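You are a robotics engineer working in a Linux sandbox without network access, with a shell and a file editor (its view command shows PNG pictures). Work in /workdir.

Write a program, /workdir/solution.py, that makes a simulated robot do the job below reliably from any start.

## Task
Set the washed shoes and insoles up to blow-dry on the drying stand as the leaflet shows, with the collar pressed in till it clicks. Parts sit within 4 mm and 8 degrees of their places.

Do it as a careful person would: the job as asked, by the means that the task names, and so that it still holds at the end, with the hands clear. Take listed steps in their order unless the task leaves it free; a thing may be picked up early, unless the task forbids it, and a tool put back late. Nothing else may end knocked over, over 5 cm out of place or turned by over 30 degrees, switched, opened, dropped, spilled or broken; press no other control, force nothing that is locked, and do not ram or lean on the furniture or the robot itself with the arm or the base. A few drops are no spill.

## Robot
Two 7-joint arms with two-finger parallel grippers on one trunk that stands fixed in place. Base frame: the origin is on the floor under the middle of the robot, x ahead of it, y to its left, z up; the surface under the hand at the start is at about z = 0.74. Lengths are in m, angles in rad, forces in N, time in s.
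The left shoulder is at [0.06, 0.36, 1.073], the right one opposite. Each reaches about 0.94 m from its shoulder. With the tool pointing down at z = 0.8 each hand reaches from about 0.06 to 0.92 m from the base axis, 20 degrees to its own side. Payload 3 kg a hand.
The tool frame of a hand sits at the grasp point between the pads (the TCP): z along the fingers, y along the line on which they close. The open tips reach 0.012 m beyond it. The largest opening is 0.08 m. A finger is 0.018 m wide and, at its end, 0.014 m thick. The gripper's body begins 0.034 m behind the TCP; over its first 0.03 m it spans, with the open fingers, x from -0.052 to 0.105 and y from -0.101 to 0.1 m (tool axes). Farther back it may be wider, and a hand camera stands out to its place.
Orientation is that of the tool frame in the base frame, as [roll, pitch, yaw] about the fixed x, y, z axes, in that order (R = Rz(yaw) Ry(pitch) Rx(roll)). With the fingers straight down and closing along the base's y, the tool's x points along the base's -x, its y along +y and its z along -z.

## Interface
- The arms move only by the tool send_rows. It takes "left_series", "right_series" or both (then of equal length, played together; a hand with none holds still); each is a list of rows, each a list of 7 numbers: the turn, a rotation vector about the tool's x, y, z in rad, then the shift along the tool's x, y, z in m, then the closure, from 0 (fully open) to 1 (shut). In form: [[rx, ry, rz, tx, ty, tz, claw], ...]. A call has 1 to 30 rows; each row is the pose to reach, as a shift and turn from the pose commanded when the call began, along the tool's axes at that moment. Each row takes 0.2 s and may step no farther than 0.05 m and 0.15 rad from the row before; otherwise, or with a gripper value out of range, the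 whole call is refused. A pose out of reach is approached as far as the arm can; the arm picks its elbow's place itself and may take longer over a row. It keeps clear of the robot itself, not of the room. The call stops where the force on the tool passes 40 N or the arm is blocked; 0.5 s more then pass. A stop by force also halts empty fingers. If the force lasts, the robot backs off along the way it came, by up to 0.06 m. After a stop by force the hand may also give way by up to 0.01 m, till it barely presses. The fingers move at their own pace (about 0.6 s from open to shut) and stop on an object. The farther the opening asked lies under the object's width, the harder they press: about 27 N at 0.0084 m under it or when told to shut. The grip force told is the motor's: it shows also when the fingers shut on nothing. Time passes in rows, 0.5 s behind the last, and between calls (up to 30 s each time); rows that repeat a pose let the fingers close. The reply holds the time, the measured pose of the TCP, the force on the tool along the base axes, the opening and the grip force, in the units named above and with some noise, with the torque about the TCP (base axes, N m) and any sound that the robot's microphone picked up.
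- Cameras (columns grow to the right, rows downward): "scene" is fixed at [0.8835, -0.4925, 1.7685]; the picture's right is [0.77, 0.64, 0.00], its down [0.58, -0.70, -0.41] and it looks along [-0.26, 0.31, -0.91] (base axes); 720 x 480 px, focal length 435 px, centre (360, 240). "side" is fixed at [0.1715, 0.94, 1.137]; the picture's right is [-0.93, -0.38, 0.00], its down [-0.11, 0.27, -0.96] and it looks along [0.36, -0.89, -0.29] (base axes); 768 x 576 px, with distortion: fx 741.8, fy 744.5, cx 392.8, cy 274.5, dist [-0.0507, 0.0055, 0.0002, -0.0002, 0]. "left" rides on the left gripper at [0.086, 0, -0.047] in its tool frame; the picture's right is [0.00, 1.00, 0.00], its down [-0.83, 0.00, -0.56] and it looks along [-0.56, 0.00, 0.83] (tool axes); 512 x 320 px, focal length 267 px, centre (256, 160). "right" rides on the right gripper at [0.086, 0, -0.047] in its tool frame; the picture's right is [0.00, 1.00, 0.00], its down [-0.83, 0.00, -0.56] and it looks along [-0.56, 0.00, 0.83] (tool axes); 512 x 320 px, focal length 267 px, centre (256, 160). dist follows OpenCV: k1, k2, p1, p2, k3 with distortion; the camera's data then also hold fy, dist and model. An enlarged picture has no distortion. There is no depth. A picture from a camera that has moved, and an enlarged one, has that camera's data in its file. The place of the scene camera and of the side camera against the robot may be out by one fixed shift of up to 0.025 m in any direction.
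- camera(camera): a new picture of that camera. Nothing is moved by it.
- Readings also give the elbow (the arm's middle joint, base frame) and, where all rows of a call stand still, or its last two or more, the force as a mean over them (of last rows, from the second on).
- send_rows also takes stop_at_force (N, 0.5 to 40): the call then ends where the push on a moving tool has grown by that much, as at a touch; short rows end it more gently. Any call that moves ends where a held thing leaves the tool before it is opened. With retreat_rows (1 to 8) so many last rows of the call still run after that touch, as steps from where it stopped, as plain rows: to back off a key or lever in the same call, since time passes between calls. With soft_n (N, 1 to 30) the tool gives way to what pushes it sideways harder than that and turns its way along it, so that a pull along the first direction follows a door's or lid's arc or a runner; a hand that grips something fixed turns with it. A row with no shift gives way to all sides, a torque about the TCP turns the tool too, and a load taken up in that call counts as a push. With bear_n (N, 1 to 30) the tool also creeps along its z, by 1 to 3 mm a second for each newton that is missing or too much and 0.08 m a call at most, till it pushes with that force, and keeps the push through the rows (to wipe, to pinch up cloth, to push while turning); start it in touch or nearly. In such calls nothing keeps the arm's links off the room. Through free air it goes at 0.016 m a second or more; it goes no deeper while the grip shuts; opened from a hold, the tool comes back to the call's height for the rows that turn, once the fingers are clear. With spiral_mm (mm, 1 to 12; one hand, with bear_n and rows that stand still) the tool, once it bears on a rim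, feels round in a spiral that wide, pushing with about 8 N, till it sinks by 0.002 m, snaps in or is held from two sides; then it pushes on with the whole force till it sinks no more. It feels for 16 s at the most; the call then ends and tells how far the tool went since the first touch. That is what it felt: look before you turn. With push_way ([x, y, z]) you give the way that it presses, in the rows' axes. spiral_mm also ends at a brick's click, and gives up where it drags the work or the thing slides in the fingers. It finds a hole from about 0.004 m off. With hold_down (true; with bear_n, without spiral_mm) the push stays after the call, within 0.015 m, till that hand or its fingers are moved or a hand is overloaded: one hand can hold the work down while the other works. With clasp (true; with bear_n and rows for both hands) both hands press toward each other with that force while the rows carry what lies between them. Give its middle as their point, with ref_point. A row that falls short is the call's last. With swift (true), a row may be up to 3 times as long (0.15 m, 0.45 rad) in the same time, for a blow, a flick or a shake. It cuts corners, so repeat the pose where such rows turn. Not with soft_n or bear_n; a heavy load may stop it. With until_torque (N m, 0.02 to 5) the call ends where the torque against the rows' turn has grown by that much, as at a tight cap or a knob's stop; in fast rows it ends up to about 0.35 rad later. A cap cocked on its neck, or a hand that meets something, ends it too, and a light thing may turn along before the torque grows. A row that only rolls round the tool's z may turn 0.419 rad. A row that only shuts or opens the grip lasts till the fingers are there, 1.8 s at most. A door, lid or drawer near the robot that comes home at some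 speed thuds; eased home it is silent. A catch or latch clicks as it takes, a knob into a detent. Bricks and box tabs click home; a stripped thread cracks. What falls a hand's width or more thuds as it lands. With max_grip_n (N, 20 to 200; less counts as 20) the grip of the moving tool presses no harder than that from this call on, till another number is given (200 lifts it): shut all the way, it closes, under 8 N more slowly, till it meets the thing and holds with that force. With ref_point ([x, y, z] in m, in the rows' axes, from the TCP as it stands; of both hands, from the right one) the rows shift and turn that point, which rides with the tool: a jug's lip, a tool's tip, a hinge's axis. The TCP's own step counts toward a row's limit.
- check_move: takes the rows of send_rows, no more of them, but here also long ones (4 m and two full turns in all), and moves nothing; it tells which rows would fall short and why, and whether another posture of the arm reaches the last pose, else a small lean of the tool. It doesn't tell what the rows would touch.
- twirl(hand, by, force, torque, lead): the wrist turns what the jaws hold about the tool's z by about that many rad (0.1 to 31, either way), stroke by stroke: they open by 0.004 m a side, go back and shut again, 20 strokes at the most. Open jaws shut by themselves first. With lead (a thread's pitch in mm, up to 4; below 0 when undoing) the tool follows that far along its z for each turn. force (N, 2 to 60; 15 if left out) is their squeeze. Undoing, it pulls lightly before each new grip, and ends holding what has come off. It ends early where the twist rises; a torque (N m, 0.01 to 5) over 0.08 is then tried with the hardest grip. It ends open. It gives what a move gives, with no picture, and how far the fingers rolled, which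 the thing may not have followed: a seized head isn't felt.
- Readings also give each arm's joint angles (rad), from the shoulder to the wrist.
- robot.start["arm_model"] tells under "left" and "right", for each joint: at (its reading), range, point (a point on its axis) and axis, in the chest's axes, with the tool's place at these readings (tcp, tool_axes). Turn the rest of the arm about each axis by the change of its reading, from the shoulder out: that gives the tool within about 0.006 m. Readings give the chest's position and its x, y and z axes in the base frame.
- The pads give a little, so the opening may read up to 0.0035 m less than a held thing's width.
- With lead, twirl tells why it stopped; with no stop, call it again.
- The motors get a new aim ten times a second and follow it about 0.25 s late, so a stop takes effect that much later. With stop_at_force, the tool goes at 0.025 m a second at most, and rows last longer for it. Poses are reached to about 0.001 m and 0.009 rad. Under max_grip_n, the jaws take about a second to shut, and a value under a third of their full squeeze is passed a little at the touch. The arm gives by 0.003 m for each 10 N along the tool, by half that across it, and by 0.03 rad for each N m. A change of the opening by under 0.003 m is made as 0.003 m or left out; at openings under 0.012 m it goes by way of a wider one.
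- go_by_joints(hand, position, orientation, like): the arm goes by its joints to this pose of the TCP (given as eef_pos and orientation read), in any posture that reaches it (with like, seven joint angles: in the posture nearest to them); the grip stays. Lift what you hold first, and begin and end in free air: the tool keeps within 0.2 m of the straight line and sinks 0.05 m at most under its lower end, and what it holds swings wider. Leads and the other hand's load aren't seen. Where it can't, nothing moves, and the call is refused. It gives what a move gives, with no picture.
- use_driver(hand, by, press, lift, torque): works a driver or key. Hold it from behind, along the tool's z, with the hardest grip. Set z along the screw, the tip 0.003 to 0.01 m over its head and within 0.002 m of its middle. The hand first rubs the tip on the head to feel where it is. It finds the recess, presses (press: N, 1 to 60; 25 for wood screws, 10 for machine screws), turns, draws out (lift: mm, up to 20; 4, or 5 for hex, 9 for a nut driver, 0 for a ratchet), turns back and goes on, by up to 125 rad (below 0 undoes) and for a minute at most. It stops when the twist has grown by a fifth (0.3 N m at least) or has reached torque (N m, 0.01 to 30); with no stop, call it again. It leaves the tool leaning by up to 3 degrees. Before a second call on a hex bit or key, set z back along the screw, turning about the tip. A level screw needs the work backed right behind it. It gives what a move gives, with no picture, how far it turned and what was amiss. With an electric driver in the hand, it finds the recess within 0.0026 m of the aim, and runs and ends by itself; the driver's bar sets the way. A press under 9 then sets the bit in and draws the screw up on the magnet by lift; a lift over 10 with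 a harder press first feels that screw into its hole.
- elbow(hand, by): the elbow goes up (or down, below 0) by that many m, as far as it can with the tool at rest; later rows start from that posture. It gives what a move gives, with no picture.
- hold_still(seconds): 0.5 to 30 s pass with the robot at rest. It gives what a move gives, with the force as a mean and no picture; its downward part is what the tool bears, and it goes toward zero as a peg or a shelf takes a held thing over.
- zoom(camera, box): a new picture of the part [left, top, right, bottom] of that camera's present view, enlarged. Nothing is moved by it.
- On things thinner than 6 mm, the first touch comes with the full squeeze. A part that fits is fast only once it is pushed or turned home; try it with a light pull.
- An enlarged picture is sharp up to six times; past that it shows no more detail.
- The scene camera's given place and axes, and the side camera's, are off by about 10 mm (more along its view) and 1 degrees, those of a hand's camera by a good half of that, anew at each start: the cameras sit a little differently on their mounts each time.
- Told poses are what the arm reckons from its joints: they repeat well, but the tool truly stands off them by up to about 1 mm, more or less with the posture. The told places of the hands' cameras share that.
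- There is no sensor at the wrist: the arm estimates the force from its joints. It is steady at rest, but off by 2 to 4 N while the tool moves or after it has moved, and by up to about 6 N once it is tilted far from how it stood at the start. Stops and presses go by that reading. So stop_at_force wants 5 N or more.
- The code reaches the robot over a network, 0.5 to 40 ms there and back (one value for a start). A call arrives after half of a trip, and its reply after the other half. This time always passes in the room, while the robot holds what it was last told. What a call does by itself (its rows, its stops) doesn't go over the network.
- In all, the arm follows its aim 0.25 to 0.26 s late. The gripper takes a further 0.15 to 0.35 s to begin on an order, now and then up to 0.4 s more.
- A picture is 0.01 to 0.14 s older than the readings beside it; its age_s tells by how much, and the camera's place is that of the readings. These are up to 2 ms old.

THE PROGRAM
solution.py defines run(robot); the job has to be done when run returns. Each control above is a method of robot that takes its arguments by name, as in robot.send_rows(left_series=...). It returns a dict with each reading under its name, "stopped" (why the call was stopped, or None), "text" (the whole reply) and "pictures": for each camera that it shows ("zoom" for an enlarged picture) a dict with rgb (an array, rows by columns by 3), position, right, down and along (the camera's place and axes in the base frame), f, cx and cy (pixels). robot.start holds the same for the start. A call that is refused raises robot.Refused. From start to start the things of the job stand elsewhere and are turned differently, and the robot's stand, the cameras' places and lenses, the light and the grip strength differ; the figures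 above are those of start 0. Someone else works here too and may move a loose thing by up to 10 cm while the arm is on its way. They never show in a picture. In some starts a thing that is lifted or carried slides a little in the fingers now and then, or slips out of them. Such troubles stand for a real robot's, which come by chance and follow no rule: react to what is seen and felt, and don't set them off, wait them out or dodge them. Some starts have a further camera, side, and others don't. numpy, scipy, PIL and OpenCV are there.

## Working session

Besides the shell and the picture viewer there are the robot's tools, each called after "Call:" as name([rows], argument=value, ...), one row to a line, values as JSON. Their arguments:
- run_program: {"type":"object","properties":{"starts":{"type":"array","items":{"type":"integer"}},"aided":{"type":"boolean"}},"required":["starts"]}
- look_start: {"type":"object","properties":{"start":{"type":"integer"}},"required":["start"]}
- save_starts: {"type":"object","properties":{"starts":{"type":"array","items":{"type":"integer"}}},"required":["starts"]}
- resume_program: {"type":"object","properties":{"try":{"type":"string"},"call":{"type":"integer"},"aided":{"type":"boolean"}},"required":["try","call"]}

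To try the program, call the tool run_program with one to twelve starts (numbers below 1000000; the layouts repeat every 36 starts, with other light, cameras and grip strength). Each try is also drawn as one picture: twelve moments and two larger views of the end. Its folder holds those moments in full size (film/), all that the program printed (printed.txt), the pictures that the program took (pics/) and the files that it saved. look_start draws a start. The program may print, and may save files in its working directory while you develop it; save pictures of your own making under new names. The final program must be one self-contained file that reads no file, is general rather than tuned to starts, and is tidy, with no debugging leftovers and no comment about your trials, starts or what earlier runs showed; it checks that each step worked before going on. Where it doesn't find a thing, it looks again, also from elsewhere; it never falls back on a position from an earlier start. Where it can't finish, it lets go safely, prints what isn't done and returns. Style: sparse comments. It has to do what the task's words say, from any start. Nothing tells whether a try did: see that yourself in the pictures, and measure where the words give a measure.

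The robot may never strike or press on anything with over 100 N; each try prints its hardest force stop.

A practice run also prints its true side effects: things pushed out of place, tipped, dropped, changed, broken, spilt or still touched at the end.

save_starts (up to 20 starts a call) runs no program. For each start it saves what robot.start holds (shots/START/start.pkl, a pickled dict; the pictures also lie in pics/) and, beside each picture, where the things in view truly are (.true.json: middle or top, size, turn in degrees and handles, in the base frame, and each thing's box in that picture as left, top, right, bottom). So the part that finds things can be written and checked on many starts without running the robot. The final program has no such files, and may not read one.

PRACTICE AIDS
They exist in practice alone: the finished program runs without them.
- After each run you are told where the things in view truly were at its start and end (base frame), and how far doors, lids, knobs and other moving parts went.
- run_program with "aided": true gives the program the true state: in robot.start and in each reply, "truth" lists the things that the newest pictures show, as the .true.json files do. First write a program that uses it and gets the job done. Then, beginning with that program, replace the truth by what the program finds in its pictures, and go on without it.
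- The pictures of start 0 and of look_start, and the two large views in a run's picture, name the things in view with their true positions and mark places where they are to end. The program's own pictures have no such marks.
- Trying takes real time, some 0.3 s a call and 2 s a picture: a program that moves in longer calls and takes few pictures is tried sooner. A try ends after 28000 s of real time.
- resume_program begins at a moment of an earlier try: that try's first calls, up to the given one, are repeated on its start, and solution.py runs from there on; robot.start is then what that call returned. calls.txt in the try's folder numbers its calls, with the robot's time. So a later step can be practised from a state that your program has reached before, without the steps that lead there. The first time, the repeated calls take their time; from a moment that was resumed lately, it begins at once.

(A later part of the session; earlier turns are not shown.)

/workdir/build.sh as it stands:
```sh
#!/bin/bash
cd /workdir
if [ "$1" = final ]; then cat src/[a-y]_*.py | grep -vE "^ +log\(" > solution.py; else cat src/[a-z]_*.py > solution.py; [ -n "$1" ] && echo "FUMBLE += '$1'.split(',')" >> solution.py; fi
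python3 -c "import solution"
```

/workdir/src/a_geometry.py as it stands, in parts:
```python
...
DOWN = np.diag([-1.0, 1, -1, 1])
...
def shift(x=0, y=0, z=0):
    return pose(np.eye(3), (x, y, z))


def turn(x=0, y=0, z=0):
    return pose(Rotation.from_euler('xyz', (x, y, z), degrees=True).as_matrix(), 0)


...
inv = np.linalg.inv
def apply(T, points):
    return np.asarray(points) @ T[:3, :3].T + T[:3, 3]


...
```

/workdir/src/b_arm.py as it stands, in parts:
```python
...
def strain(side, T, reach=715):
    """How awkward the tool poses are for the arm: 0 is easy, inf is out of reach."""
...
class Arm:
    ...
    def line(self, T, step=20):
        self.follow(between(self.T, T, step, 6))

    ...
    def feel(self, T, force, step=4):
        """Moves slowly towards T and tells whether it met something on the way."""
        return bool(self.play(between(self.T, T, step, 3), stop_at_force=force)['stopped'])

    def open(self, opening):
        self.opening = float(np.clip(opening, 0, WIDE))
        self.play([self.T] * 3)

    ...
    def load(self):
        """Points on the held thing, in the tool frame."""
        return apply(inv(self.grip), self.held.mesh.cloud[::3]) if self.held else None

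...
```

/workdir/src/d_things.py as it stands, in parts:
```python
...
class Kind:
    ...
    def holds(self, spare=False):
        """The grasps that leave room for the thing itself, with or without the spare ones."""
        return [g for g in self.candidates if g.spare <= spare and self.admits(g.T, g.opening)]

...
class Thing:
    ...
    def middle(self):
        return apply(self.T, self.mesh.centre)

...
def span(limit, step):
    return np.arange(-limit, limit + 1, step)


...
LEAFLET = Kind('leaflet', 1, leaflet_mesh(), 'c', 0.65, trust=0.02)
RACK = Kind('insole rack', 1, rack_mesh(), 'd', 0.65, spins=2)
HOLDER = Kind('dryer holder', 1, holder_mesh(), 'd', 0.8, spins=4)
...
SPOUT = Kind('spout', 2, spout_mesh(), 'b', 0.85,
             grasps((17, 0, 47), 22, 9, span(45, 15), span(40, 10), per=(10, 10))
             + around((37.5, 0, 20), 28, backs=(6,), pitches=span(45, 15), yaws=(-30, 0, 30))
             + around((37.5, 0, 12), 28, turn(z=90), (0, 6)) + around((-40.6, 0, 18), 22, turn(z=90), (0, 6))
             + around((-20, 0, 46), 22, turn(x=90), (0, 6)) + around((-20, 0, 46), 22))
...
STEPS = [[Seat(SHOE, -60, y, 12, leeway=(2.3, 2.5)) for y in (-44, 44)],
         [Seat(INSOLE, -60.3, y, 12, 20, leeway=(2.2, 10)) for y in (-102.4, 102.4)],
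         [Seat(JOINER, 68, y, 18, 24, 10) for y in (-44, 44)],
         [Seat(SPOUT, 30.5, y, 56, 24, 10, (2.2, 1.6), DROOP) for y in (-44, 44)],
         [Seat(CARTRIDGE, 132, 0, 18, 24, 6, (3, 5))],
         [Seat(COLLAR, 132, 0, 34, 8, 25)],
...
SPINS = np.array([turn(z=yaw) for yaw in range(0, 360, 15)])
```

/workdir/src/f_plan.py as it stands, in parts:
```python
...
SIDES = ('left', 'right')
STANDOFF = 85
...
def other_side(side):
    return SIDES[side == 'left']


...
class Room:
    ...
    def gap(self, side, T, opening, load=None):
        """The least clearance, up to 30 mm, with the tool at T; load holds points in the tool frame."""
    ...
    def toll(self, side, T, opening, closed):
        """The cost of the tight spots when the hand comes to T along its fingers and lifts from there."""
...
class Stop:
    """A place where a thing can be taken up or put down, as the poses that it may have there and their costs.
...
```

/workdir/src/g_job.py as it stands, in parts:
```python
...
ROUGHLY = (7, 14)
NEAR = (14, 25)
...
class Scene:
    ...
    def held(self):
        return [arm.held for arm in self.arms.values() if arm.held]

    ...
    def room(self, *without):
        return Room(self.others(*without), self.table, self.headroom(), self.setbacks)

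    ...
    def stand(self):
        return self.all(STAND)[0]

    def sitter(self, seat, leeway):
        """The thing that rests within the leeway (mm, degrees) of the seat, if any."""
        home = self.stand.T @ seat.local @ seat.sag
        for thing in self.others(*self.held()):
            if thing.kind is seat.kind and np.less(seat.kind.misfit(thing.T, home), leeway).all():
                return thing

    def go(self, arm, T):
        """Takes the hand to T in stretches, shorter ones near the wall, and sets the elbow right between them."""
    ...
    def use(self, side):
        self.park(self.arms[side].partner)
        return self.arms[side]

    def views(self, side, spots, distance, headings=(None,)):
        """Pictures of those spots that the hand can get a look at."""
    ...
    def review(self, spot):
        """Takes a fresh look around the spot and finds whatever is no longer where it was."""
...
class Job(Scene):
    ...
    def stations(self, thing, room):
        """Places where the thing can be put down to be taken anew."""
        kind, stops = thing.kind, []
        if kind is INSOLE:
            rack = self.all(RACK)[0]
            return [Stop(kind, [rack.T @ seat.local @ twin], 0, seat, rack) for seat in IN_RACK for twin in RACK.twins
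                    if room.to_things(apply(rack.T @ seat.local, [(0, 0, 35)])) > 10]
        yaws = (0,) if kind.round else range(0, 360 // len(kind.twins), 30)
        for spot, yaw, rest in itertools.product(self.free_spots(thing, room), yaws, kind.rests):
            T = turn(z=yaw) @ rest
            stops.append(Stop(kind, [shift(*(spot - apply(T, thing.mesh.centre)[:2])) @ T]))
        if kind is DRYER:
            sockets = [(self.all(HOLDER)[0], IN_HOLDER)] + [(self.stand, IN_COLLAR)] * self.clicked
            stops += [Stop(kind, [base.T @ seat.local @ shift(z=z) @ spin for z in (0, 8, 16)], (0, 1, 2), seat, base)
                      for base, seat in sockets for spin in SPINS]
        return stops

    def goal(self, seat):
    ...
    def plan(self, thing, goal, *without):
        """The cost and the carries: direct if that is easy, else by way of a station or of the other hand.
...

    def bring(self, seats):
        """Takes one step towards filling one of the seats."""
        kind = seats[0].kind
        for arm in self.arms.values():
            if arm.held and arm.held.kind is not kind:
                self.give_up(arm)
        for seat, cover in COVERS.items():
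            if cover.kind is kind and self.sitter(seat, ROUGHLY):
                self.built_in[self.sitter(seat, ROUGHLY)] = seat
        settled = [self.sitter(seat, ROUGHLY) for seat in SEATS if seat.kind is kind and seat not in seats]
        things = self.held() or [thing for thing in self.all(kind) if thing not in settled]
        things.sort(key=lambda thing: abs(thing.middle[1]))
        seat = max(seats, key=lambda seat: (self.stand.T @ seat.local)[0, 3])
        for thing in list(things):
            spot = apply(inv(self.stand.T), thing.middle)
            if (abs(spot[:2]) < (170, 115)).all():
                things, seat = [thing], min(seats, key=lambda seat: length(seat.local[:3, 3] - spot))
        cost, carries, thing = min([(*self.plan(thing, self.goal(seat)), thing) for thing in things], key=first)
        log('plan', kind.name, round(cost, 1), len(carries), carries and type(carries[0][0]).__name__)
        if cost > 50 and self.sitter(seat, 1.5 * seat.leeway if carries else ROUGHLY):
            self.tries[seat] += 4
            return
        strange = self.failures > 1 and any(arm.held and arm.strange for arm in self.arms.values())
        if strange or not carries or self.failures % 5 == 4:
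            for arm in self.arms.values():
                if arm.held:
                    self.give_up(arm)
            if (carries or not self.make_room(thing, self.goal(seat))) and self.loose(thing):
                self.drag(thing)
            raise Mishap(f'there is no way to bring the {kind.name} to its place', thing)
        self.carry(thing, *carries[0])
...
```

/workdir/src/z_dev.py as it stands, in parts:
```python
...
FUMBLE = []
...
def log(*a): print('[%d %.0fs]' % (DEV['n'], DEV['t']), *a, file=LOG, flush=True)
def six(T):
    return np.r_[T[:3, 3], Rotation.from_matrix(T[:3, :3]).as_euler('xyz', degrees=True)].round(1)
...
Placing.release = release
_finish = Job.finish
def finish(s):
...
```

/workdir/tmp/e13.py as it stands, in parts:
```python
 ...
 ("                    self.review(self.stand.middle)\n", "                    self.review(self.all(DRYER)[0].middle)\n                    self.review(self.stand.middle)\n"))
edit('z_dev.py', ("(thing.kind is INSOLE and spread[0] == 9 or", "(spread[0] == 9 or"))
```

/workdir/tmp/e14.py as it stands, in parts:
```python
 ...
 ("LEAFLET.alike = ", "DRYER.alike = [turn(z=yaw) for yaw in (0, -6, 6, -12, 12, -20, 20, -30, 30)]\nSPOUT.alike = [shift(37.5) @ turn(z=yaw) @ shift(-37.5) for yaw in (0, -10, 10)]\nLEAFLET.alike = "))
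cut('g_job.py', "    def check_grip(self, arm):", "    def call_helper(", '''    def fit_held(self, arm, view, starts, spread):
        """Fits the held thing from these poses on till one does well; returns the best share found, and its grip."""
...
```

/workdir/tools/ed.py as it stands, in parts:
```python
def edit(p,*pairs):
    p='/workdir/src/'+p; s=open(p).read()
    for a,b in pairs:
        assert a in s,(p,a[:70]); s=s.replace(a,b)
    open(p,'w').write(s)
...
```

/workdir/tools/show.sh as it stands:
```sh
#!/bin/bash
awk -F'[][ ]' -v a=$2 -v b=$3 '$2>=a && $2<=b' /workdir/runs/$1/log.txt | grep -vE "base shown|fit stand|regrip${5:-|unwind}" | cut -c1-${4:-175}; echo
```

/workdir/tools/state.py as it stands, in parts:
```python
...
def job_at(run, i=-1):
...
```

```bash
cd /workdir && grep -nE "spout|END|plan |MISHAP|LEFT ON" runs/083_start276/log.txt | grep -v "find\|ends\|across\|grip" | cut -c1-170 | tail -60
```

```text
42:[72 130s] plan shoe 15.8 1 Stop
59:[107 173s] plan shoe 14.4 1 Stop
76:[140 210s] plan insole 36.9 1 Stop
98:[181 278s] plan insole 18.0 1 Stop
122:[224 336s] plan joiner 12.3 1 Stop
141:[261 382s] plan joiner 12.4 1 Stop
160:[295 420s] plan spout 13.1 1 Stop
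161:[295 420s] TAKE right spout grasp [ 17.   0.  47. -10.   0. 180.] opening 40 tool [ 832.8 -398.9   47.   -10.     0.    15.6]
162:[298 425s]  fit spout 1 q 0.80 [ 849.2 -394.     0.     0.    -0.  -164.7] moved 0.3 0.2
163:[300 426s]  fit spout 1 q 0.81 [ 849.4 -394.1    0.     0.    -0.  -164.6] moved 0.2 0.1
176:[329 461s]  fit spout 1 q 0.87 [803.3 -66.3  53.4   0.   -4.  -86.4] moved 0.9 1.2
178:[329 461s] plan spout 12.2 1 Stop
179:[329 461s] TAKE right spout grasp [  17.    0.   47.    0.    0. -180.] opening 40 tool [ 485.6 -169.4   47.     0.    -0.   -24.4]
180:[332 467s]  fit spout 1 q 0.78 [ 501.5 -176.6    0.     0.     0.   155.8] moved 0.4 0.2
181:[334 468s]  fit spout 1 q 0.79 [ 501.4 -176.4    0.     0.     0.   155.6] moved 0.2 0.2
194:[361 501s]  fit spout 1 q 0.86 [715.3 -73.8  53.4   0.   -4.  -85.9] moved 0.5 0.6
196:[361 501s] plan cartridge 24.2 1 Stop
214:[393 538s] plan collar 12.2 1 Stop
233:[427 579s] plan dryer 28.9 2 Stop
250:[465 637s] plan dryer 12.2 1 Stop
293:[518 712s]  fit spout 3 q 0.86 [712.9 -73.9  53.5  -2.3  -4.2 -82.9] moved 2.3 3.6
294:[518 712s]  fit spout 3 q 0.82 [805.  -65.9  53.9  -0.2  -4.5 -89.1] moved 1.9 2.7
304:[530 735s]  fit spout 3 q 0.78 [713.8 -73.7  54.2  -0.7  -4.  -83.6] moved 1.3 1.7
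305:[530 735s]  fit spout 3 q 0.87 [804.2 -66.4  53.8  -2.4  -4.4 -89.9] moved 0.7 1.4
307:[530 735s] plan spout inf 0 []
312:[541 756s]  fit spout 3 q 0.85 [713.8 -73.9  53.8  -1.6  -4.2 -83. ] moved 1.0 1.1
313:[541 756s]  fit spout 3 q 0.85 [804.6 -65.9  53.5  -2.9  -4.6 -88.7] moved 0.4 1.3
321:[551 776s]  fit spout 3 q 0.80 [713.9 -73.6  54.2  -0.4  -3.9 -83.7] moved 1.1 1.4
322:[551 776s]  fit spout 3 q 0.86 [804.3 -66.2  53.8  -2.   -4.1 -89.7] moved 0.4 1.4
324:[554 789s] END shoe [0.9 0.3]
325:[554 789s] END shoe [2.7 0.3]
326:[554 789s] END insole [1.1 5.6]
327:[554 789s] END insole [2.7 2.7]
328:[554 789s] END joiner [0.1 0. ]
329:[554 789s] END joiner [1. 0.]
330:[554 789s] END spout [1.  1.6]
331:[554 789s] END spout [3.3 5.1]
332:[554 789s] END cartridge [0.8 0.1]
333:[554 789s] END collar [0.8 0. ]
334:[554 789s] END dryer [1.  0.7]
```

```bash
cd /workdir && tools/show.sh 083_start272 383 455 170 | grep -v "find\|^$" | head -60; echo; tools/show.sh 083_start276 361 532 170 | grep -v "find\|^$" | tail -75; grep -h "fit stand" runs/083_start276/log.txt | tail -12
```

```text
[383 500s]  fit spout 1 q 0.88 [705.8  45.4  53.4   0.   -4.  -88.2] moved 0.7 1.2
[383 500s] placed [-0.3  0.6  0.  -0.1 -0.  -1.2] [0.7 1.2] 
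[383 500s] plan spout 13.4 1 Stop
[390 512s] TAKE left spout grasp [17.  0. 47. 10.  0.  0.] opening 40 tool [ 589.6 -201.3   47.    10.     0.   -99.5]
[395 521s]  fit spout 1 q 0.82 [ 592.7 -184.     0.     0.     0.   -99.5] moved 0.6 0.0
[397 522s]  fit spout 1 q 0.83 [ 592.6 -183.9    0.     0.     0.   -99.4] moved 0.1 0.1
[403 531s]   open left 0 -> gap 20.2 F [-0.5 -1.9  0.2] q [ 0.7   1.03  0.18  1.26 -0.37  0.75 -0.69]
[404 531s]  grip spout q 0.85 delta [-0.6  0.3 -0.9  0.2 -1.  -0.2]
[404 531s] PUT [617.3  39.9  56.    0.   -0.  -86.9] tool [618.2  22.9 103.3  10.   -0.  -86.9] F [-0.5 -1.9  0.2]
[409 536s] ADOPT
[421 549s]   rows {'stop_at_force': 7} F [ 0.2 -1.6 -0.4] gap 0.0197 STOP stopped in row 3 (left hand): FORCE []
[421 549s] touch: left 22.7
[423 551s]   rows {'bear_n': 9, 'soft_n': 5} F [-0.3 -0.7  7.7] gap 0.0197 STOP  []
[423 551s] bear: left 22.3 off [ 0.1  0.5  0.1 -0.4 -0.1 -0.1]
[426 552s] ADOPT
[433 564s] across spout 0.8 [-0.4  0.  -0.7  0.  -1.4 -0. ] 
[435 571s]   rows {'stop_at_force': 6} F [-1.3 -1.5 -0.1] gap 0.0197 STOP stopped in row 4 (left hand): FORCE []
[435 571s] touch: left 23.7
[437 571s] across spout 0.87 [ 1.1 -0.   0.5  0.  -0.6 -0. ] 
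[438 577s]   rows {'bear_n': 9, 'soft_n': 5} F [-1.7 -0.6  8.7] gap 0.0196 STOP  []
[438 577s] bear: left 23.2 off [-1.6 -0.8 -0.2 -0.6 -0.2  0. ]
[439 594s]   SPIRAL ['the left tool went since the first touch: [0.0003, -0.0029, -0.0001]']
[439 594s]   rows {'bear_n': 9, 'spiral_mm': 3} F [-0.4 -1.1  5.3] gap 0.0196 STOP  []
[439 594s] spiral: left 23.1 off [-4.4 -0.6 -0.2 -0.5 -0.4  0.8]
[440 595s] MISHAP the spout does not go down into its place
[453 615s]  fit shoe 3 q 0.79 [611.4 131.2  12.    0.   -0.  -86.4] moved 0.8 0.5
[453 615s]  fit shoe 3 q 0.81 [699.8 135.9  12.    0.   -0.  -86.1] moved 0.2 0.3
[453 615s]  fit insole 3 q 0.75 [554.2 127.   12.    4.2  -0.  -86.8] moved 1.2 0.2
[453 615s]  fit spout 3 q 0.86 [707.8  45.9  53.8  -0.3  -4.2 -91.8] moved 2.5 3.6
[453 615s]  fit cartridge 3 q 0.92 [ 479.6 -108.2    0.     0.    -0.    -1.9] moved 0.3 0.3
[453 615s]  fit joiner 3 q 0.90 [618.9   2.7  18.   -0.    0.   78.1] moved 0.4 0.0
[453 615s] plan spout inf 0 []
[453 615s] plan spout 18.6 1 InHand

[404 554s]   open right 0 -> gap 55.4 F [3.3 2.6 0. ] q [ 0.07  0.51 -0.04  2.28  0.07  0.35 -0.72]
[405 554s]  grip collar q 0.84 delta [-0.3 -0.1 -0.7 -0.1  0.4 -0. ]
[405 554s] PUT [ 767.2 -171.2   34.    -0.    -0.    79.7] tool [ 767.2 -171.2   63.6   -0.    -0.    79.7] F [3.3 2.6 0. ]
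[422 572s]   rows {'stop_at_force': 7} F [2.  2.7 1.2] gap 0.0554 STOP stopped in row 2 (right hand): FORCE []
[422 572s] touch: left 1.2
[423 574s]   rows {'bear_n': 25} F [-10.   -0.5  24.4] gap 0.0554 STOP  ['heard: snap']
[423 574s] put: left -0.2
[424 576s]   open right 67.4 -> gap 67.3 F [1.9 3.5 1.2] q [ 0.19  0.91  0.09  1.38 -0.09  0.84 -1.09]
[427 579s]  fit collar 1 q 0.98 [ 767.4 -171.8   34.    -0.    -0.    79.8] moved 0.6 0.0
[427 579s] placed [  0.6  -0.1   0.   -0.    0.  165. ] [0.6 0. ] 
[427 579s] plan dryer 28.9 2 Stop
[427 579s] TAKE right dryer grasp [  0.   0.  65. -90.  90.   0.] opening 69.5 tool [ 634.  -501.9   25.7    5.9    5.2   60.1]
[430 585s]  fit dryer 1 q 0.84 [ 665.9 -446.1   19.8   84.8    5.8  -30.3] moved 0.4 0.1
[432 587s]  fit dryer 1 q 0.87 [ 665.9 -446.1   19.8   84.8    5.8  -30.3] moved 0.1 0.0
[438 596s]   open right 0 -> gap 51.7 F [2.3 4.6 4.1] q [-0.17  0.68 -0.07  1.93 -0.01  0.66 -1.26]
[438 596s] PUT [ 767.5 -171.2   46.    -0.     0.  -175.2] tool [ 767.4 -170.6  111.    85.2   90.     0. ] F [2.3 4.6 4.1]
[449 615s] across dryer 0.89 [-0.2  0.   0.1 -0.   0.   0. ] 
[452 621s] across dryer 0.91 [-0.1  0.   0.4 -0.   0.   0. ] 
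[458 629s] touch: left 0.2
[458 629s] put: left 0.2
[459 631s]   open right 48.2 -> gap 52.0 F [4.3 5.2 0.6] q [-0.2   1.22  0.28  1.14  1.26  1.52  0.84]
[460 633s]   open right 54.2 -> gap 54.1 F [4.3 5.5 0.7] q [-0.2   1.21  0.28  1.14  1.26  1.52  0.84]
[461 635s]   open right 63.7 -> gap 64.2 F [4.4 5.6 0.7] q [-0.2   1.22  0.28  1.14  1.26  1.52  0.84]
[465 637s]  fit dryer 2 q 0.81 [ 767.4 -171.8   46.7    0.2    1.8 -176.8] moved 0.6 1.6
[465 637s] placed [  0.5   0.2   0.1   2.    1.9 -91.7] [63.8 91.7] 
[465 637s] plan dryer 12.2 1 Stop
[469 647s] TAKE right dryer grasp [   0.    0.  112.    0.    0. -160.] opening 76.4 tool [ 763.8 -171.6  158.6   -0.9   -1.6   23.2]
[473 655s]  fit dryer 1 q 0.83 [ 767.1 -172.1   46.7    0.2    1.8 -176.7] moved 0.3 0.2
[475 656s]  fit dryer 1 q 0.82 [ 767.1 -172.1   46.7    0.2    1.8 -176.6] moved 0.0 0.0
[481 665s]   open right 0 -> gap 55.4 F [2.  3.1 0. ] q [ 0.31  0.73 -0.06  1.44  0.04  0.94 -0.17]
[482 665s]  grip dryer q 0.87 delta [ 1.4  0.1 -1.4 -0.2 -0.7  0.1]
[482 665s]  grip dryer q 0.88 delta [ 0.1  0.  -0.1 -0.  -0.1  0. ]
[482 665s]  grip dryer q 0.59 delta [-0.4 -0.1  0.3  0.1 -0.1  0.3]
[482 665s]  grip dryer q 0.57 delta [ 0.6  0.2 -0.5 -0.  -0.3  1. ]
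[482 665s]  grip dryer q 0.67 delta [-0.3 -0.   0.3 -0.1  0.1  0.3]
[482 665s]  grip dryer q 0.53 delta [-0.5 -0.1  0.4  0.1 -0.3 -0.1]
[482 665s]  grip dryer q 0.59 delta [-0.6 -0.1  0.5 -0.1  0.1  0.2]
[482 665s]  grip dryer q 0.53 delta [-0.4 -0.1 -0.   0.1 -1.1  0.4]
[482 665s]  grip dryer q 0.63 delta [-0.5 -0.1  0.5 -0.   0.   0.2]
[482 665s]  grip dryer q 0.46 delta [-0.5  0.   1.7 -0.2  2.9  0.5]
[482 665s]  grip dryer q 0.64 delta [-0.2  0.   0.1 -0.1 -0.   0.1]
[482 665s]  grip dryer q 0.44 delta [-0.4 -0.1  0.4  0.  -0.2  0.1]
[482 665s] PUT [ 767.1 -171.3   46.     0.     0.   -85.1] tool [ 766.6 -169.9  156.2   -0.2    0.8  115. ] F [2.  3.1 0. ]
[483 667s]   swivel -91 [2.1 3.8 0.4] -0.054 55.4
[484 668s]   swivel -80 [1.6 2.7 1.2] -0.021 55.4
[485 670s]   swivel -68 [ 0.1  0.9 -1.9] 0.014 55.4
[486 671s]   swivel -57 [ 1.7  1.7 -0.8] 0.052 55.4
[487 672s]   swivel -46 [3.5 1.5 0.3] 0.086 55.4
[488 674s]   swivel -34 [0.6 1.7 0.8] 0.124 55.4
[489 675s]   swivel -23 [ 2.5  0.7 -0.6] 0.159 55.4
[490 676s]   swivel -11 [1.6 1.7 1.5] 0.195 55.4
[491 678s]   swivel 0 [1.8 3.  0.7] 0.232 55.4
[501 687s]   rows {'stop_at_force': 7} F [ 2.8  1.9 -0.2] gap 0.0554 STOP stopped in row 2 (right hand): FORCE []
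[501 687s] touch: left 1.6
[502 689s]   rows {'bear_n': 8} F [1.  0.7 8.2] gap 0.0554 STOP  []
[502 689s] put: left 1.5
[503 691s]   open right 51.9 -> gap 55.6 F [2.8 2.1 0.2] q [ 0.09  0.77  0.23  1.39 -0.2   1.   -1.64]
[504 692s]   open right 57.9 -> gap 57.7 F [2.7 2.5 0.3] q [ 0.09  0.77  0.24  1.39 -0.2   1.   -1.64]
[505 694s]   open right 67.4 -> gap 67.6 F [2.7 2.5 0.3] q [ 0.09  0.77  0.24  1.39 -0.2   1.   -1.64]
[508 696s]  fit dryer 1 q 0.84 [ 768.  -171.3   46.6    0.     1.8  -84.7] moved 0.7 0.4
[508 696s] placed [ 0.5  0.5  0.  -0.   0.   0.4] [1.  0.4] 
[518 712s]  fit dryer holder 3 q 0.99 [ 838.  -290.1    0.    -0.     0.   179.9] moved 0.2 0.0
[518 712s]  fit shoe 2 q 0.79 [795.8  24.8  12.    0.    0.  -83.2] moved 1.3 1.8
[518 712s]  fit spout 3 q 0.86 [712.9 -73.9  53.5  -2.3  -4.2 -82.9] moved 2.3 3.6
[518 712s]  fit spout 3 q 0.82 [805.  -65.9  53.9  -0.2  -4.5 -89.1] moved 1.9 2.7
[518 712s]  fit collar 3 q 0.89 [ 767.5 -171.2   34.    -0.    -0.    79.7] moved 1.0 0.0
[518 712s]  fit dryer 3 q 0.85 [ 767.  -171.2   46.6   -0.6    1.8  -84.5] moved 0.7 0.7
[530 735s]  fit shoe 3 q 0.78 [797.2  24.1  12.    0.    0.  -85.6] moved 2.4 1.5
[530 735s]  fit shoe 3 q 0.72 [708.   16.2  12.    0.    0.  -85.3] moved 0.4 0.4
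[530 735s]  fit insole 2 q 0.74 [853.6  26.1  12.    3.1  -0.  -85.3] moved 0.9 0.5
[530 735s]  fit insole 3 q 0.92 [650.7  10.6  12.    5.6  -0.  -85. ] moved 0.4 0.3
[530 735s]  fit spout 3 q 0.78 [713.8 -73.7  54.2  -0.7  -4.  -83.6] moved 1.3 1.7
[530 735s]  fit spout 3 q 0.87 [804.2 -66.4  53.8  -2.4  -4.4 -89.9] moved 0.7 1.4
[530 735s]  fit collar 3 q 0.90 [ 767.5 -171.9   34.    -0.    -0.    79.7] moved 0.1 0.0
[530 735s] plan spout inf 0 []
[382 526s]  fit stand 1 q 0.88 [756.2 -39.6  -0.    0.    0.  -85.3] moved 0.1 0.1
[392 538s]  fit stand 1 q 0.85 [756.3 -39.6  -0.    0.    0.  -85.3] moved 0.2 0.0
[409 559s]  fit stand 1 q 0.85 [756.5 -39.7  -0.    0.    0.  -85.3] moved 0.2 0.1
[415 564s]  fit stand 1 q 0.75 [756.3 -39.6  -0.    0.    0.  -85.3] moved 0.2 0.0
[426 579s]  fit stand 1 q 0.88 [756.5 -39.7  -0.    0.    0.  -85.2] moved 0.2 0.1
[463 637s]  fit stand 1 q 0.73 [755.9 -39.8  -0.    0.    0.  -85.1] moved 0.6 0.1
[495 681s]  fit stand 1 q 0.88 [755.9 -39.5  -0.    0.    0.  -85.1] moved 0.2 0.0
[507 696s]  fit stand 1 q 0.81 [756.3 -39.4  -0.    0.    0.  -85.1] moved 0.4 0.0
[518 712s]  fit stand 3 q 0.73 [755.9 -39.7  -0.    0.    0.  -85.2] moved 0.5 0.1
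[530 735s]  fit stand 3 q 0.78 [756.  -40.3  -0.    0.    0.  -85.3] moved 0.5 0.0
[541 756s]  fit stand 3 q 0.73 [756.4 -39.7  -0.    0.    0.  -85.2] moved 0.8 0.0
[551 776s]  fit stand 3 q 0.76 [756.  -40.1  -0.    0.    0.  -85.3] moved 0.7 0.0
```

```bash
cd /workdir && cat > tmp/t10.py <<'E'
from tools.state import *
import time
S.log=lambda *a:None
run='083_start276'
D=pickle.load(open(f'/workdir/runs/{run}/views.pkl','rb'))
i=max(k for k,d in enumerate(D) if d['n']<=535); job=job_at(run,i); job.failures=0; job.built_in={}
for a in job.arms.values(): a.partner=job.arms[other_side(a.side)]
print('stand',six(job.stand.T), job.table.__dict__, [(t.kind.name,t.middle.round()) for t in job.things if t.kind in (LEAFLET,HOLDER,RACK)])
for seat in STEPS[3]:
    sp=job.sitter(seat,NEAR); room=job.room(sp)
    print('seat',seat.local[:3,3],six(inv(job.stand.T)@sp.T), job.plan(sp,job.goal(seat))[0])
    res=[]
    for g in SPOUT.holds(True):
        for side in SIDES:
            T=sp.T@g.T; H=job.stand.T@seat.local@g.T
            if T[2,2]>-0.3: continue
            res.append((round(min(room.gap(side,T,g.width+7),room.gap(side,H,g.width+7)),1),side,six(g.T@DOWN),g.spare,round(float(strain(side,T)),1),round(float(room.toll(side,T,g.width+7,g.width)),1),round(float(room.toll(side,H,g.width+7,g.width)),1)))
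    res=[r for r in res if np.isfinite(r[4])]
    res.sort(key=first,reverse=True)
    for r in res[:8]: print('    ',r)
E
./py tmp/t10.py; grep -n "def spout_mesh" -A14 src/a_geometry.py; grep -n "def shoe_mesh" -A22 src/a_geometry.py
```

```text
stand [756.  -40.3  -0.    0.    0.  -85.3] {'front': np.float64(315.0), 'back': np.float64(1145.0), 'right': np.float64(-675.0), 'left': np.float64(605.0)} [('leaflet', array([1022.,   17.,  132.])), ('dryer holder', array([ 838., -290.,   18.])), ('insole rack', array([840., 297.,  20.]))]
seat [ 30.5 -44.   56. ] [ 29.8 -44.8  54.3  -0.7  -4.    1.6] 13.01544499399852
     (np.float64(16.7), 'left', array([ 17.,   0.,  47.,   0., -15.,   0.]), False, 0.1, 0.0, 0.0)
     (np.float64(15.3), 'left', array([17.,  0., 47.,  0.,  0.,  0.]), False, 0.4, 0.0, 0.5)
     (np.float64(15.3), 'right', array([17.,  0., 47.,  0.,  0.,  0.]), False, 4.2, 0.0, 0.0)
     (np.float64(15.3), 'left', array([ 17. ,   0. ,  47. , -11.5,  29.5, 174.3]), False, 1.7, 0.5, 0.5)
     (np.float64(15.3), 'right', array([ 17. ,   0. ,  47. , -11.5,  29.5, 174.3]), False, 0.2, 0.0, 0.0)
     (np.float64(13.9), 'left', array([ 17. ,   0. ,  47. ,  10.3, -14.8,  -2.7]), False, 0.1, 0.0, 0.0)
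     (np.float64(12.8), 'left', array([ 17. ,   0. ,  47. , -22.8,  28. , 168.8]), False, 1.0, 0.5, 0.6)
     (np.float64(12.8), 'right', array([ 17. ,   0. ,  47. , -22.8,  28. , 168.8]), False, 0.4, 0.0, 0.0)
seat [30.5 44.  56. ] [30.  45.9 53.8 -2.4 -4.4 -4.7] inf
     (np.float64(0.4), 'right', array([17.,  0., 47.,  0., 15.,  0.]), False, 4.3, 0.5, inf)
     (np.float64(-2.3), 'left', array([ 17. ,   0. ,  47. , -11.5,  29.5, 174.3]), False, 5.2, inf, inf)
     (np.float64(-2.5), 'left', array([-20.,   0.,  46.,   0.,  60., 180.]), True, 3.9, inf, 8.9)
     (np.float64(-4.3), 'right', array([17. ,  0. , 47. , 10.3, 14.8,  2.7]), False, 2.8, 6.4, inf)
     (np.float64(-4.4), 'right', array([-20.,   0.,  46.,   0.,  30.,   0.]), True, 2.8, 1.2, inf)
     (np.float64(-6.0), 'left', array([-40.6,   0. ,  18. ,   0. ,  60. , -90. ]), True, 1.0, inf, inf)
     (np.float64(-6.0), 'left', array([-40.6,  -5.2,  21. ,   0. ,  60. , -90. ]), True, 1.0, inf, inf)
     (np.float64(-7.3), 'right', array([17. ,  0. , 47. , 20.6, 14.1,  5.2]), False, 2.6, inf, inf)
263:def spout_mesh():
264-    arc = np.linspace(0, np.pi / 2, 6)
265-    way = [(37.5, 26, 0, 11), *[(28.1 + 9.4 * np.cos(a), 36.6 + 9.4 * np.sin(a), a, 11) for a in arc],
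266-           *[(-31.2 - 9.4 * np.sin(a), 36.6 + 9.4 * np.cos(a), a + np.pi / 2, 11) for a in arc],
267-           (-40.6, 19, np.pi, 11), (-40.6, 0, np.pi, 8.4), (-40.6, 0, np.pi, 0)]
268-    tube = [apply(shift(x, 0, z) @ turn(y=-np.degrees(a)), lathe([(r, 0)], '', sides=20)[0][0]) for x, z, a, r in way]
269-    return Mesh(lathe([(0, 0), (14, 0), (14, 26), (0, 26)], 'wwb', 37.5), (tube, 'b'))
270-
271-
272-def cartridge_mesh():
273-    holes = [lathe([(2.35, 6.05), (0, 6.05)], 'k', 16.6 * np.cos(a), 16.6 * np.sin(a), 8)
274-             for a in np.arange(12) * np.pi / 6]
275-    return Mesh(lathe([(0, 0), (22.1, 0), (22.1, 6), (0, 6)], 'l'), block(0, 0, 9.8, 2.9, (6, 22.5), 'l'), *holes)
276-
277-
230:def shoe_mesh():
231-    rings = [mirrored(np.transpose(ring)) for ring in (
232-        ((89.9, 83, 64.1, 34.9, 5.1, -34.9, -63.3, -82.1, -89.1),
233-         (0, 18.1, 27.8, 28.1, 28.6, 31, 27.1, 14.2, 0), (0, 0, 0, 0, 0, 0, 0.5, 4, 6.5)),
234-        ((93.6, 85.7, 65.2, 35.1, 4.6, -35.8, -64, -83.9, -92.7),
235-         (0, 20.4, 29.6, 30, 29.9, 34, 28.7, 13.7, 0), (7.9, 7.6, 6.6, 8.4, 8.5, 9.6, 11.1, 16, 19.2)),
236-        ((87.9, 81.1, 63.9, 35.5, 2.2, -34, -64.6, -84.1, -90.2),
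237-         (0, 16.4, 24.4, 25, 25.9, 31.4, 27.5, 15.2, 0), (22.6, 22.8, 23.4, 22, 19.7, 17.7, 18, 21.6, 24.3)),
238-        ((88.5, 82.2, 64.3, 38.7, 11.5, -30.1, -58.7, -80, -83.4),
239-         (0, 16.8, 23.9, 25.1, 25.8, 28.8, 27.2, 13.2, 0), (38.6, 35.5, 36.1, 35, 37.1, 30.9, 26.2, 30.1, 26.7)),
240-        ((82.2, 76.1, 62.9, 39.4, 16.3, -4.8, -32, -45.8, -49.8),
241-         (0, 12.7, 19.9, 22.1, 23.3, 21.5, 17.7, 9.8, 0), (61.7, 63.3, 54.3, 49.9, 60.1, 51.9, 38.3, 36, 35)),
242-        ((79.9, 73.6, 62.3, 33.8, 16.8, -3.3, -29.9, -38.1, -41.9),
243-         (0, 11.5, 18.9, 18.7, 22.5, 19.6, 14.7, 8.4, 0), (66.3, 66, 58.2, 56.3, 67.1, 59, 45.4, 41.6, 41.8)))]
244-    mesh = Mesh(([np.zeros((32, 3)), *rings, np.tile((10, 0, 48), (32, 1))], 'wwwgggg'), crease=-2)
245-    ring, x = np.arange(len(mesh.colours)) // 32, mesh.middles[:, 0]
246-    mesh.colours[(ring >= 3) & (x > 62)] = 'y'
247-    mesh.colours[(ring >= 3) & (x < -68) | (ring >= 5)] = 'k'
248-    return mesh
249-
250-
251-def insole_mesh():
252-    outline = [(-79.9, 9.2), (-69.1, 1.3), (-55, 0), (30, 0), (44.8, 3.6), (59.4, 10.9), (70.9, 22), (78.5, 33.7),
```

```bash
cd /workdir && for r in runs/07[89]_* runs/08[23]_*; do echo -n "$r "; grep "END spout" $r/log.txt | sed 's/.*END spout//' | tr '\n' ' '; echo -n " plans: "; grep -c "plan spout" $r/log.txt | tr '\n' ' '; grep -c "plan spout inf" $r/log.txt | tr '\n' ' '; grep -c "LEFT ON" $r/log.txt; done; cat runs/083_start276/printed.txt; ls runs/083_start276 | head -20
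```

```text
runs/078_start235  [0.4 1.1]  [0.9 0.6]  plans: 4 0 0
runs/078_start236  [1.  1.2]  [1.  0.8]  plans: 2 0 0
runs/078_start237  [1.5 1. ]  [0.7 1.4]  plans: 3 0 0
runs/078_start238  [1.  0.9]  [1.2 1.9]  plans: 3 0 0
runs/078_start239  None  None  plans: 0 0 0
runs/078_start240  [1.  1.2]  [1.4 1.5]  plans: 3 0 0
runs/078_start241  [0.9 1.4]  [0.7 2. ]  plans: 4 0 0
runs/078_start242  [1.5 2.1]  [1.4 2. ]  plans: 2 0 0
runs/078_start243  [0.8 1.2]  [0.8 0.3]  plans: 3 0 0
runs/078_start244  [1.1 1.8]  [1.  0.5]  plans: 4 0 0
runs/078_start245  [0.8 1.2]  [1.5 2. ]  plans: 4 0 0
runs/078_start246  [0.1 0.7]  [1.3 1. ]  plans: 3 0 0
runs/079_start239  [1.1 1.9]  [1.6 1.6]  plans: 2 0 0
runs/079_start247  [1.8 1.8]  [0.8 1.6]  plans: 3 0 0
runs/079_start248  [1.5 0.5]  [0.9 0.7]  plans: 3 0 0
runs/079_start249  [1.3 1.3]  [1.4 1.1]  plans: 4 0 0
runs/079_start250  [1.2 0.6]  [1.8 1.8]  plans: 3 0 0
runs/079_start251  [0.7 0.7]  [1.2 0.4]  plans: 4 0 0
runs/079_start252  [0.6 0.5]  [1.1 0.9]  plans: 4 0 0
runs/079_start253  [2.1 1.9]  [1.  1.8]  plans: 2 0 0
runs/079_start254  [1.1 0.7]  [1.1 1.8]  plans: 4 0 0
runs/079_start255  None  None  plans: 25 24 0
runs/079_start256  [1.2 1.6]  [1.  2.1]  plans: 3 0 0
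runs/079_start257  [1.1 1.4]  [2.  1.3]  plans: 4 0 0
runs/082_start258  [1.1 1.3]  [1.6 0.9]  plans: 5 0 0
runs/082_start259  [0.6 1.3]  [1.  1.4]  plans: 2 0 0
runs/082_start260  [1.3 1.4]  [0.9 1.1]  plans: 4 0 0
runs/082_start261  [0.7 0.4]  [1.  0.8]  plans: 5 0 0
runs/082_start262  [0.7 1.8]  [0.2 0.3]  plans: 5 0 0
runs/082_start263  [0.9 1. ]  [1.2 0.8]  plans: 5 0 0
runs/082_start264  [1.6 1.6]  [0.8 0.6]  plans: 5 0 0
runs/082_start265  [1.1 1.2]  [1.2 2. ]  plans: 6 0 0
runs/082_start266  [0.8 0.4]  [0.6 1.8]  plans: 4 0 0
runs/082_start267  [1.3 1. ]  [1.5 1.8]  plans: 2 0 0
runs/082_start268  [1.6 1.3]  [1.1 0.7]  plans: 2 0 0
runs/082_start269  [0.9 0.7]  [1.  0.8]  plans: 3 0 0
runs/083_start270  [1.3 1.9]  [0.8 1. ]  plans: 3 0 0
runs/083_start271  [0.6 1. ]  [1.6 2.4]  plans: 3 0 0
runs/083_start272  [1.1 1.9]  [3.5 4.9]  plans: 4 1 0
runs/083_start273  [1.1 1.7]  [1.  1.4]  plans: 3 0 0
runs/083_start274  [0.8 0.9]  [1.3 1.1]  plans: 5 0 0
runs/083_start275  [0.8 1.1]  [1.5 2. ]  plans: 4 0 0
runs/083_start276  [1.  1.6]  [3.3 5.1]  plans: 3 1 0
runs/083_start277  [1.  1.3]  [1.1 0.3]  plans: 4 0 0
runs/083_start278  [0.8 0.7]  [1.6 1.2]  plans: 2 0 0
runs/083_start279  [1.1 1.5]  [1.3 1.8]  plans: 4 0 0
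runs/083_start280  [1.4 1.8]  [0.7 0.5]  plans: 2 0 0
runs/083_start281  [1.1 0.8]  [0.7 0.9]  plans: 2 0 0
All parts are in place.
real 730 robot 789 calls 554 q3 0.99
calls.txt
film
film.png
fit_078_shoe.jpg
fit_080_shoe.jpg
fit_087_shoe.jpg
fit_091_stand.jpg
fit_092_shoe.jpg
fit_097_stand.jpg
fit_098_shoe.jpg
fit_106_stand.jpg
fit_107_shoe.jpg
fit_111_shoe.jpg
fit_113_shoe.jpg
fit_119_shoe.jpg
fit_125_shoe.jpg
fit_130_stand.jpg
fit_131_shoe.jpg
fit_139_stand.jpg
fit_140_shoe.jpg
```

```bash
cd /workdir && cat > tmp/e1.py <<'E'
from tools.ed import *
edit('g_job.py',
("""            stops += [Stop(kind, [base.T @ seat.local @ shift(z=z) @ spin for z in (0, 8, 16)], (0, 1, 2), seat, base)
                      for base, seat in sockets for spin in SPINS]
""","""            stops += [Stop(kind, [base.T @ seat.local @ spin], 0, seat, base)
                      for base, seat in sockets for spin in SPINS]
"""),
("""        things.sort(key=lambda thing: abs(thing.middle[1]))
        seat = max(""","""        things.sort(key=lambda thing: abs(thing.middle[1]))
        seats = [seat for seat in seats if not (self.held() and self.sitter(seat, NEAR))] or seats
        seat = max("""),
("""            self.tries[seat] += 4
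            return
""","""            self.tries[seat] += 1 if kind is SPOUT and self.nudge(seat) else 4
            return
"""),
("""    def bring(self, seats):""","""    def nudge(self, seat):
        \"\"\"Pushes a spout that has swung aside back into line with the shut fingers; False if there is no room.\"\"\"
        spout, home, options = self.sitter(seat, ROUGHLY), self.stand.T @ seat.local @ seat.sag, []
        aside = np.sign(apply(inv(home), spout.middle)[1])
        for side, roll, flip in itertools.product(SIDES, span(20, 10), (90, 270)):
            T = home @ shift(-22, 0, 46) @ turn(x=roll) @ shift(0, 20 * aside, 5) @ DOWN @ turn(z=flip)
            start = shift(*(14 * aside * home[:3, 1])) @ T
            cost = strain(side, T) + self.room(spout).toll(side, T, 0, 0) + self.room().toll(side, start, 0, 0)
            options.append((cost + (roll / 15) ** 2, side, T, start))
        cost, side, T, start = min(options, key=first)
        log('NUDGE', side, round(cost, 1), six(inv(home) @ spout.T), six(inv(home) @ T @ DOWN))
        if np.isinf(cost) or self.held():
            return False
        arm = self.use(side)
        self.aim, arm.opening = (side, T), 0
        self.go(arm, start @ shift(z=-STANDOFF))
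        if not arm.feel(start, 6):
            arm.feel(T, 6, 2)
            arm.line(start, 4)
        arm.line(start @ shift(z=-STANDOFF))
        self.review(spout.middle)
        log('nudged', six(inv(home) @ spout.T))
        return True

    def bring(self, seats):"""))
edit('z_dev.py',("""_finish = Job.finish""","""_plan = Job.plan
def plan(s, thing, goal, *a):
    if 'nudge' in FUMBLE and thing.kind is SPOUT and goal.seat and s.sitter(goal.seat, ROUGHLY): return np.inf, []
    return _plan(s, thing, goal, *a)
Job.plan = plan
_finish = Job.finish"""))
E
./py tmp/e1.py && ./build.sh && cat >> tmp/t10.py <<'E'
S.log=print
job.use=lambda side:1/0
for seat in STEPS[3]:
    t=time.time()
    try: job.nudge(seat)
    except ZeroDivisionError: pass
    print(time.time()-t)
E
./py tmp/t10.py | tail -4; cat tools/off.py | head -20
```

```text
NUDGE right 0.1 [-0.1 -0.8  0.9 -0.6  0.   1.6] [-22. -20.  51.   0.   0.  90.]
1.2470967769622803
NUDGE right 7.7 [-0.   1.9  0.4 -2.8 -0.4 -4.7] [-22.   17.1  57.5   0.   20.  -90. ]
0.7939326763153076
import sys; sys.path.insert(0,'/workdir')
import pickle,warnings; warnings.filterwarnings('ignore')
import solution as S
from solution import *
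S.log=lambda *a: print(*a)
BYNAME={k.name:k for k in NAMES.values()}
class FArm: pass
def load(run,sel=lambda d:True,mount='last'):
    D=pickle.load(open(f'/workdir/runs/{run}/views.pkl','rb')); arms={}
    for side in SIDES:
        a=arms[side]=FArm(); a.side=side; a.held=None
        ms=[d['mount'] for d in D if d['side']==side]; a.mount=ms[-1] if mount=='last' and ms else np.eye(4)
    for side in SIDES:
        p=arms[side].partner=FArm(); p.T=shift(z=-5000); p.gap=80
    V=[]
    for i,d in enumerate(D):
        d['i']=i
        if not sel(d): continue
        a=arms[d['side']]; a.T=d['T']; a.gap=d['gap']
        v=View(a,dict(rgb=cv2.imdecode(np.frombuffer(d['png'],np.uint8),1),f=d['f'],cx=d['cx'],cy=d['cy'])); v.d=d; V.append(v)
```

```bash
cd /workdir && ./build.sh nudge
```

```text
(no output)
```

Call:
run_program(starts=[271,276,262,265], aided=true)

```text
start 271: the program ran to its end; ended at 999 s after 698 calls; force stops 0; side effects: none; picture: runs/084_start271/film.png
truly, at the start (base frame, m): drying stand middle [0.647, -0.052, 0.761], turned -17.0 degrees; washed green shoe middle [0.517, 0.231, 0.774], turned 86.0 degrees; washed insole middle [0.898, 0.276, 0.782], turned -104.0 degrees; pipe joiner middle [0.836, -0.41, 0.771], turned -75.0 degrees; air spout middle [0.485, -0.288, 0.768], turned 146.0 degrees; washed green shoe middle [0.667, 0.304, 0.774], turned -51.0 degrees; washed insole middle [0.937, 0.266, 0.782], turned -104.0 degrees; pipe joiner middle [0.641, -0.545, 0.771], turned 81.0 degrees; air spout middle [0.529, -0.422, 0.768], turned 40.0 degrees; scent cartridge middle [0.621, -0.434, 0.751], turned -83.0 degrees; travel hair dryer middle [0.685, -0.313, 0.762], turned 122.0 degrees; dryer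 collar middle [0.703, -0.445, 0.76], turned -104.0 degrees
truly, at the end (base frame, m): drying stand middle [0.647, -0.052, 0.761], turned -17.0 degrees; washed green shoe middle [0.578, -0.076, 0.786], turned -17.0 degrees; washed insole middle [0.62, 0.065, 0.784], turned -17.0 degrees; pipe joiner middle [0.698, -0.115, 0.789], turned -51.0 degrees; air spout middle [0.661, -0.102, 0.822], turned -18.0 degrees; washed green shoe middle [0.603, 0.008, 0.786], turned -18.0 degrees; washed insole middle [0.559, -0.133, 0.784], turned -17.0 degrees; pipe joiner middle [0.725, -0.031, 0.789], turned 91.0 degrees; air spout middle [0.688, -0.019, 0.822], turned -18.0 degrees; scent cartridge middle [0.773, -0.092, 0.769], turned 163.0 degrees; travel hair dryer middle [0.816, -0.105, 0.855], turned -17.0 degrees; dryer collar middle [0.773, -0.092, 0.794], turned -93.0 degrees
All parts are in place.
sho 0.9/0/0 sho 1.0/-1/0 ins 1.4/0/3 ins 1.7/0/5 joi 1.0/0/3 joi 0.4/0/2 spo 3.6/-1/4 spo 3.0/-1/4 car 0.3/0/0 col 0.2/0/0 dry 2.4/0/2
real 566 robot 999 calls 697 q3 0.74

start 276: the program ran to its end; ended at 1114 s after 744 calls; force stops 0; side effects: none; picture: runs/084_start276/film.png
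truly, at the start (base frame, m): drying stand middle [0.756, -0.04, 0.761], turned -85.0 degrees; washed green shoe middle [0.463, 0.337, 0.774], turned 47.0 degrees; washed insole middle [0.819, 0.299, 0.782], turned -94.0 degrees; pipe joiner middle [0.548, 0.062, 0.771], turned 63.0 degrees; air spout middle [0.502, -0.177, 0.768], turned 155.0 degrees; washed green shoe middle [0.654, 0.267, 0.774], turned -103.0 degrees; washed insole middle [0.859, 0.296, 0.782], turned -94.0 degrees; pipe joiner middle [0.846, -0.474, 0.771], turned -97.0 degrees; air spout middle [0.85, -0.394, 0.768], turned -165.0 degrees; scent cartridge middle [0.709, -0.332, 0.751], turned -50.0 degrees; travel hair dryer middle [0.668, -0.527, 0.761], turned -30.0 degrees; dryer collar middle [0.587, -0.348, 0.76], turned -135.0 degrees; wooden insole holder middle [0.84, 0.297, 0.76], turned -94.0 degrees; wooden dryer holder middle [0.838, -0.29, 0.758], turned -90.0 degrees
truly, at the end (base frame, m): drying stand middle [0.756, -0.04, 0.761], turned -85.0 degrees; washed green shoe middle [0.707, 0.016, 0.786], turned -85.0 degrees; washed insole middle [0.851, 0.028, 0.784], turned -85.0 degrees; pipe joiner middle [0.805, -0.103, 0.789], turned 43.0 degrees; air spout middle [0.714, -0.071, 0.822], turned -84.0 degrees; washed green shoe middle [0.796, 0.024, 0.786], turned -85.0 degrees; washed insole middle [0.647, 0.012, 0.784], turned -85.0 degrees; pipe joiner middle [0.718, -0.11, 0.789], turned -29.0 degrees; air spout middle [0.802, -0.064, 0.823], turned -86.0 degrees; scent cartridge middle [0.767, -0.172, 0.769], turned -85.0 degrees; travel hair dryer middle [0.771, -0.215, 0.855], turned -85.0 degrees; dryer collar middle [0.767, -0.171, 0.794], turned -95.0 degrees
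All parts are in place.
sho 0.6/0/0 sho 1.8/0/0 ins 1.8/0/5 ins 2.0/0/5 joi 1.6/0/3 joi 1.2/0/2 spo 4.0/1/4 spo 3.2/-1/4 car 0.6/0/0 col 0.8/0/0 dry 1.5/0/2
real 658 robot 1114 calls 743 q3 0.78

start 262: the program ran to its end; ended at 1051 s after 742 calls; force stops 0; side effects: none; picture: runs/084_start262/film.png
truly, at the start (base frame, m): drying stand middle [0.677, -0.016, 0.761], turned 15.0 degrees; washed green shoe middle [0.728, 0.472, 0.774], turned 154.0 degrees; washed insole middle [0.866, 0.315, 0.782], turned -92.0 degrees; pipe joiner middle [0.518, -0.289, 0.771], turned 103.0 degrees; air spout middle [0.595, -0.438, 0.768], turned 71.0 degrees; washed green shoe middle [0.682, 0.261, 0.774], turned 120.0 degrees; washed insole middle [0.906, 0.313, 0.782], turned -92.0 degrees; pipe joiner middle [0.562, -0.241, 0.771], turned -177.0 degrees; air spout middle [0.714, -0.241, 0.768], turned 31.0 degrees; scent cartridge middle [0.685, -0.326, 0.751], turned -96.0 degrees; travel hair dryer middle [0.875, -0.322, 0.761], turned 12.0 degrees; dryer collar middle [0.813, -0.489, 0.76], turned 121.0 degrees
truly, at the end (base frame, m): drying stand middle [0.677, -0.016, 0.761], turned 15.0 degrees; washed green shoe middle [0.608, 0.01, 0.786], turned 16.0 degrees; washed insole middle [0.646, -0.133, 0.784], turned 15.0 degrees; pipe joiner middle [0.73, 0.044, 0.789], turned -125.0 degrees; air spout middle [0.692, 0.035, 0.822], turned 14.0 degrees; washed green shoe middle [0.631, -0.074, 0.786], turned 16.0 degrees; washed insole middle [0.591, 0.068, 0.784], turned 15.0 degrees; pipe joiner middle [0.753, -0.041, 0.789], turned -174.0 degrees; air spout middle [0.715, -0.051, 0.822], turned 15.0 degrees; scent cartridge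 middle [0.804, 0.019, 0.769], turned -164.0 degrees; travel hair dryer middle [0.845, 0.03, 0.856], turned 15.0 degrees; dryer collar middle [0.804, 0.019, 0.794], turned -121.0 degrees
All parts are in place.
sho 0.8/1/0 sho 0.5/1/0 ins 2.0/0/5 ins 1.9/0/5 joi 1.3/0/2 joi 0.8/0/2 spo 4.0/0/4 spo 3.7/-1/4 car 0.3/1/0 col 0.2/0/0 dry 0.5/0/0
real 578 robot 1051 calls 741 q3 0.81

start 265: the program ran to its end; ended at 1032 s after 708 calls; force stops 0; side effects: none; picture: runs/084_start265/film.png
truly, at the start (base frame, m): drying stand middle [0.621, 0.084, 0.761], turned 7.0 degrees; washed green shoe middle [0.42, 0.351, 0.774], turned -75.0 degrees; washed insole middle [0.773, 0.367, 0.782], turned -105.0 degrees; pipe joiner middle [0.539, -0.131, 0.771], turned -124.0 degrees; air spout middle [0.524, -0.359, 0.768], turned 97.0 degrees; washed green shoe middle [0.602, 0.352, 0.774], turned -114.0 degrees; washed insole middle [0.812, 0.357, 0.782], turned -105.0 degrees; pipe joiner middle [0.564, -0.454, 0.771], turned 137.0 degrees; air spout middle [0.608, -0.209, 0.768], turned -166.0 degrees; scent cartridge middle [0.388, -0.093, 0.751], turned 48.0 degrees; travel hair dryer middle [0.747, -0.347, 0.761], turned -167.0 degrees; dryer collar middle [0.386, -0.296, 0.76], turned -144.0 degrees; wooden dryer holder middle [0.738, -0.19, 0.758], turned -90.0 degrees; wooden insole holder middle [0.794, 0.362, 0.76], turned -105.0 degrees
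truly, at the end (base frame, m): drying stand middle [0.621, 0.084, 0.761], turned 7.0 degrees; washed green shoe middle [0.567, 0.033, 0.786], turned 7.0 degrees; washed insole middle [0.549, 0.18, 0.784], turned 7.0 degrees; pipe joiner middle [0.682, 0.135, 0.789], turned -94.0 degrees; air spout middle [0.654, 0.043, 0.822], turned 7.0 degrees; washed green shoe middle [0.556, 0.121, 0.786], turned 7.0 degrees; washed insole middle [0.574, -0.027, 0.784], turned 7.0 degrees; pipe joiner middle [0.693, 0.048, 0.789], turned 176.0 degrees; air spout middle [0.643, 0.131, 0.822], turned 7.0 degrees; scent cartridge middle [0.752, 0.1, 0.769], turned -173.0 degrees; travel hair dryer middle [0.796, 0.104, 0.855], turned 7.0 degrees; dryer collar middle [0.752, 0.099, 0.794], turned -125.0 degrees
All parts are in place.
sho 0.5/0/0 sho 1.1/0/0 ins 2.1/0/5 ins 2.0/0/5 joi 0.8/0/3 joi 1.4/0/3 spo 3.6/0/4 spo 3.9/0/4 car 0.6/0/0 col 0.5/0/0 dry 1.9/0/2
real 600 robot 1032 calls 707 q3 0.65
```

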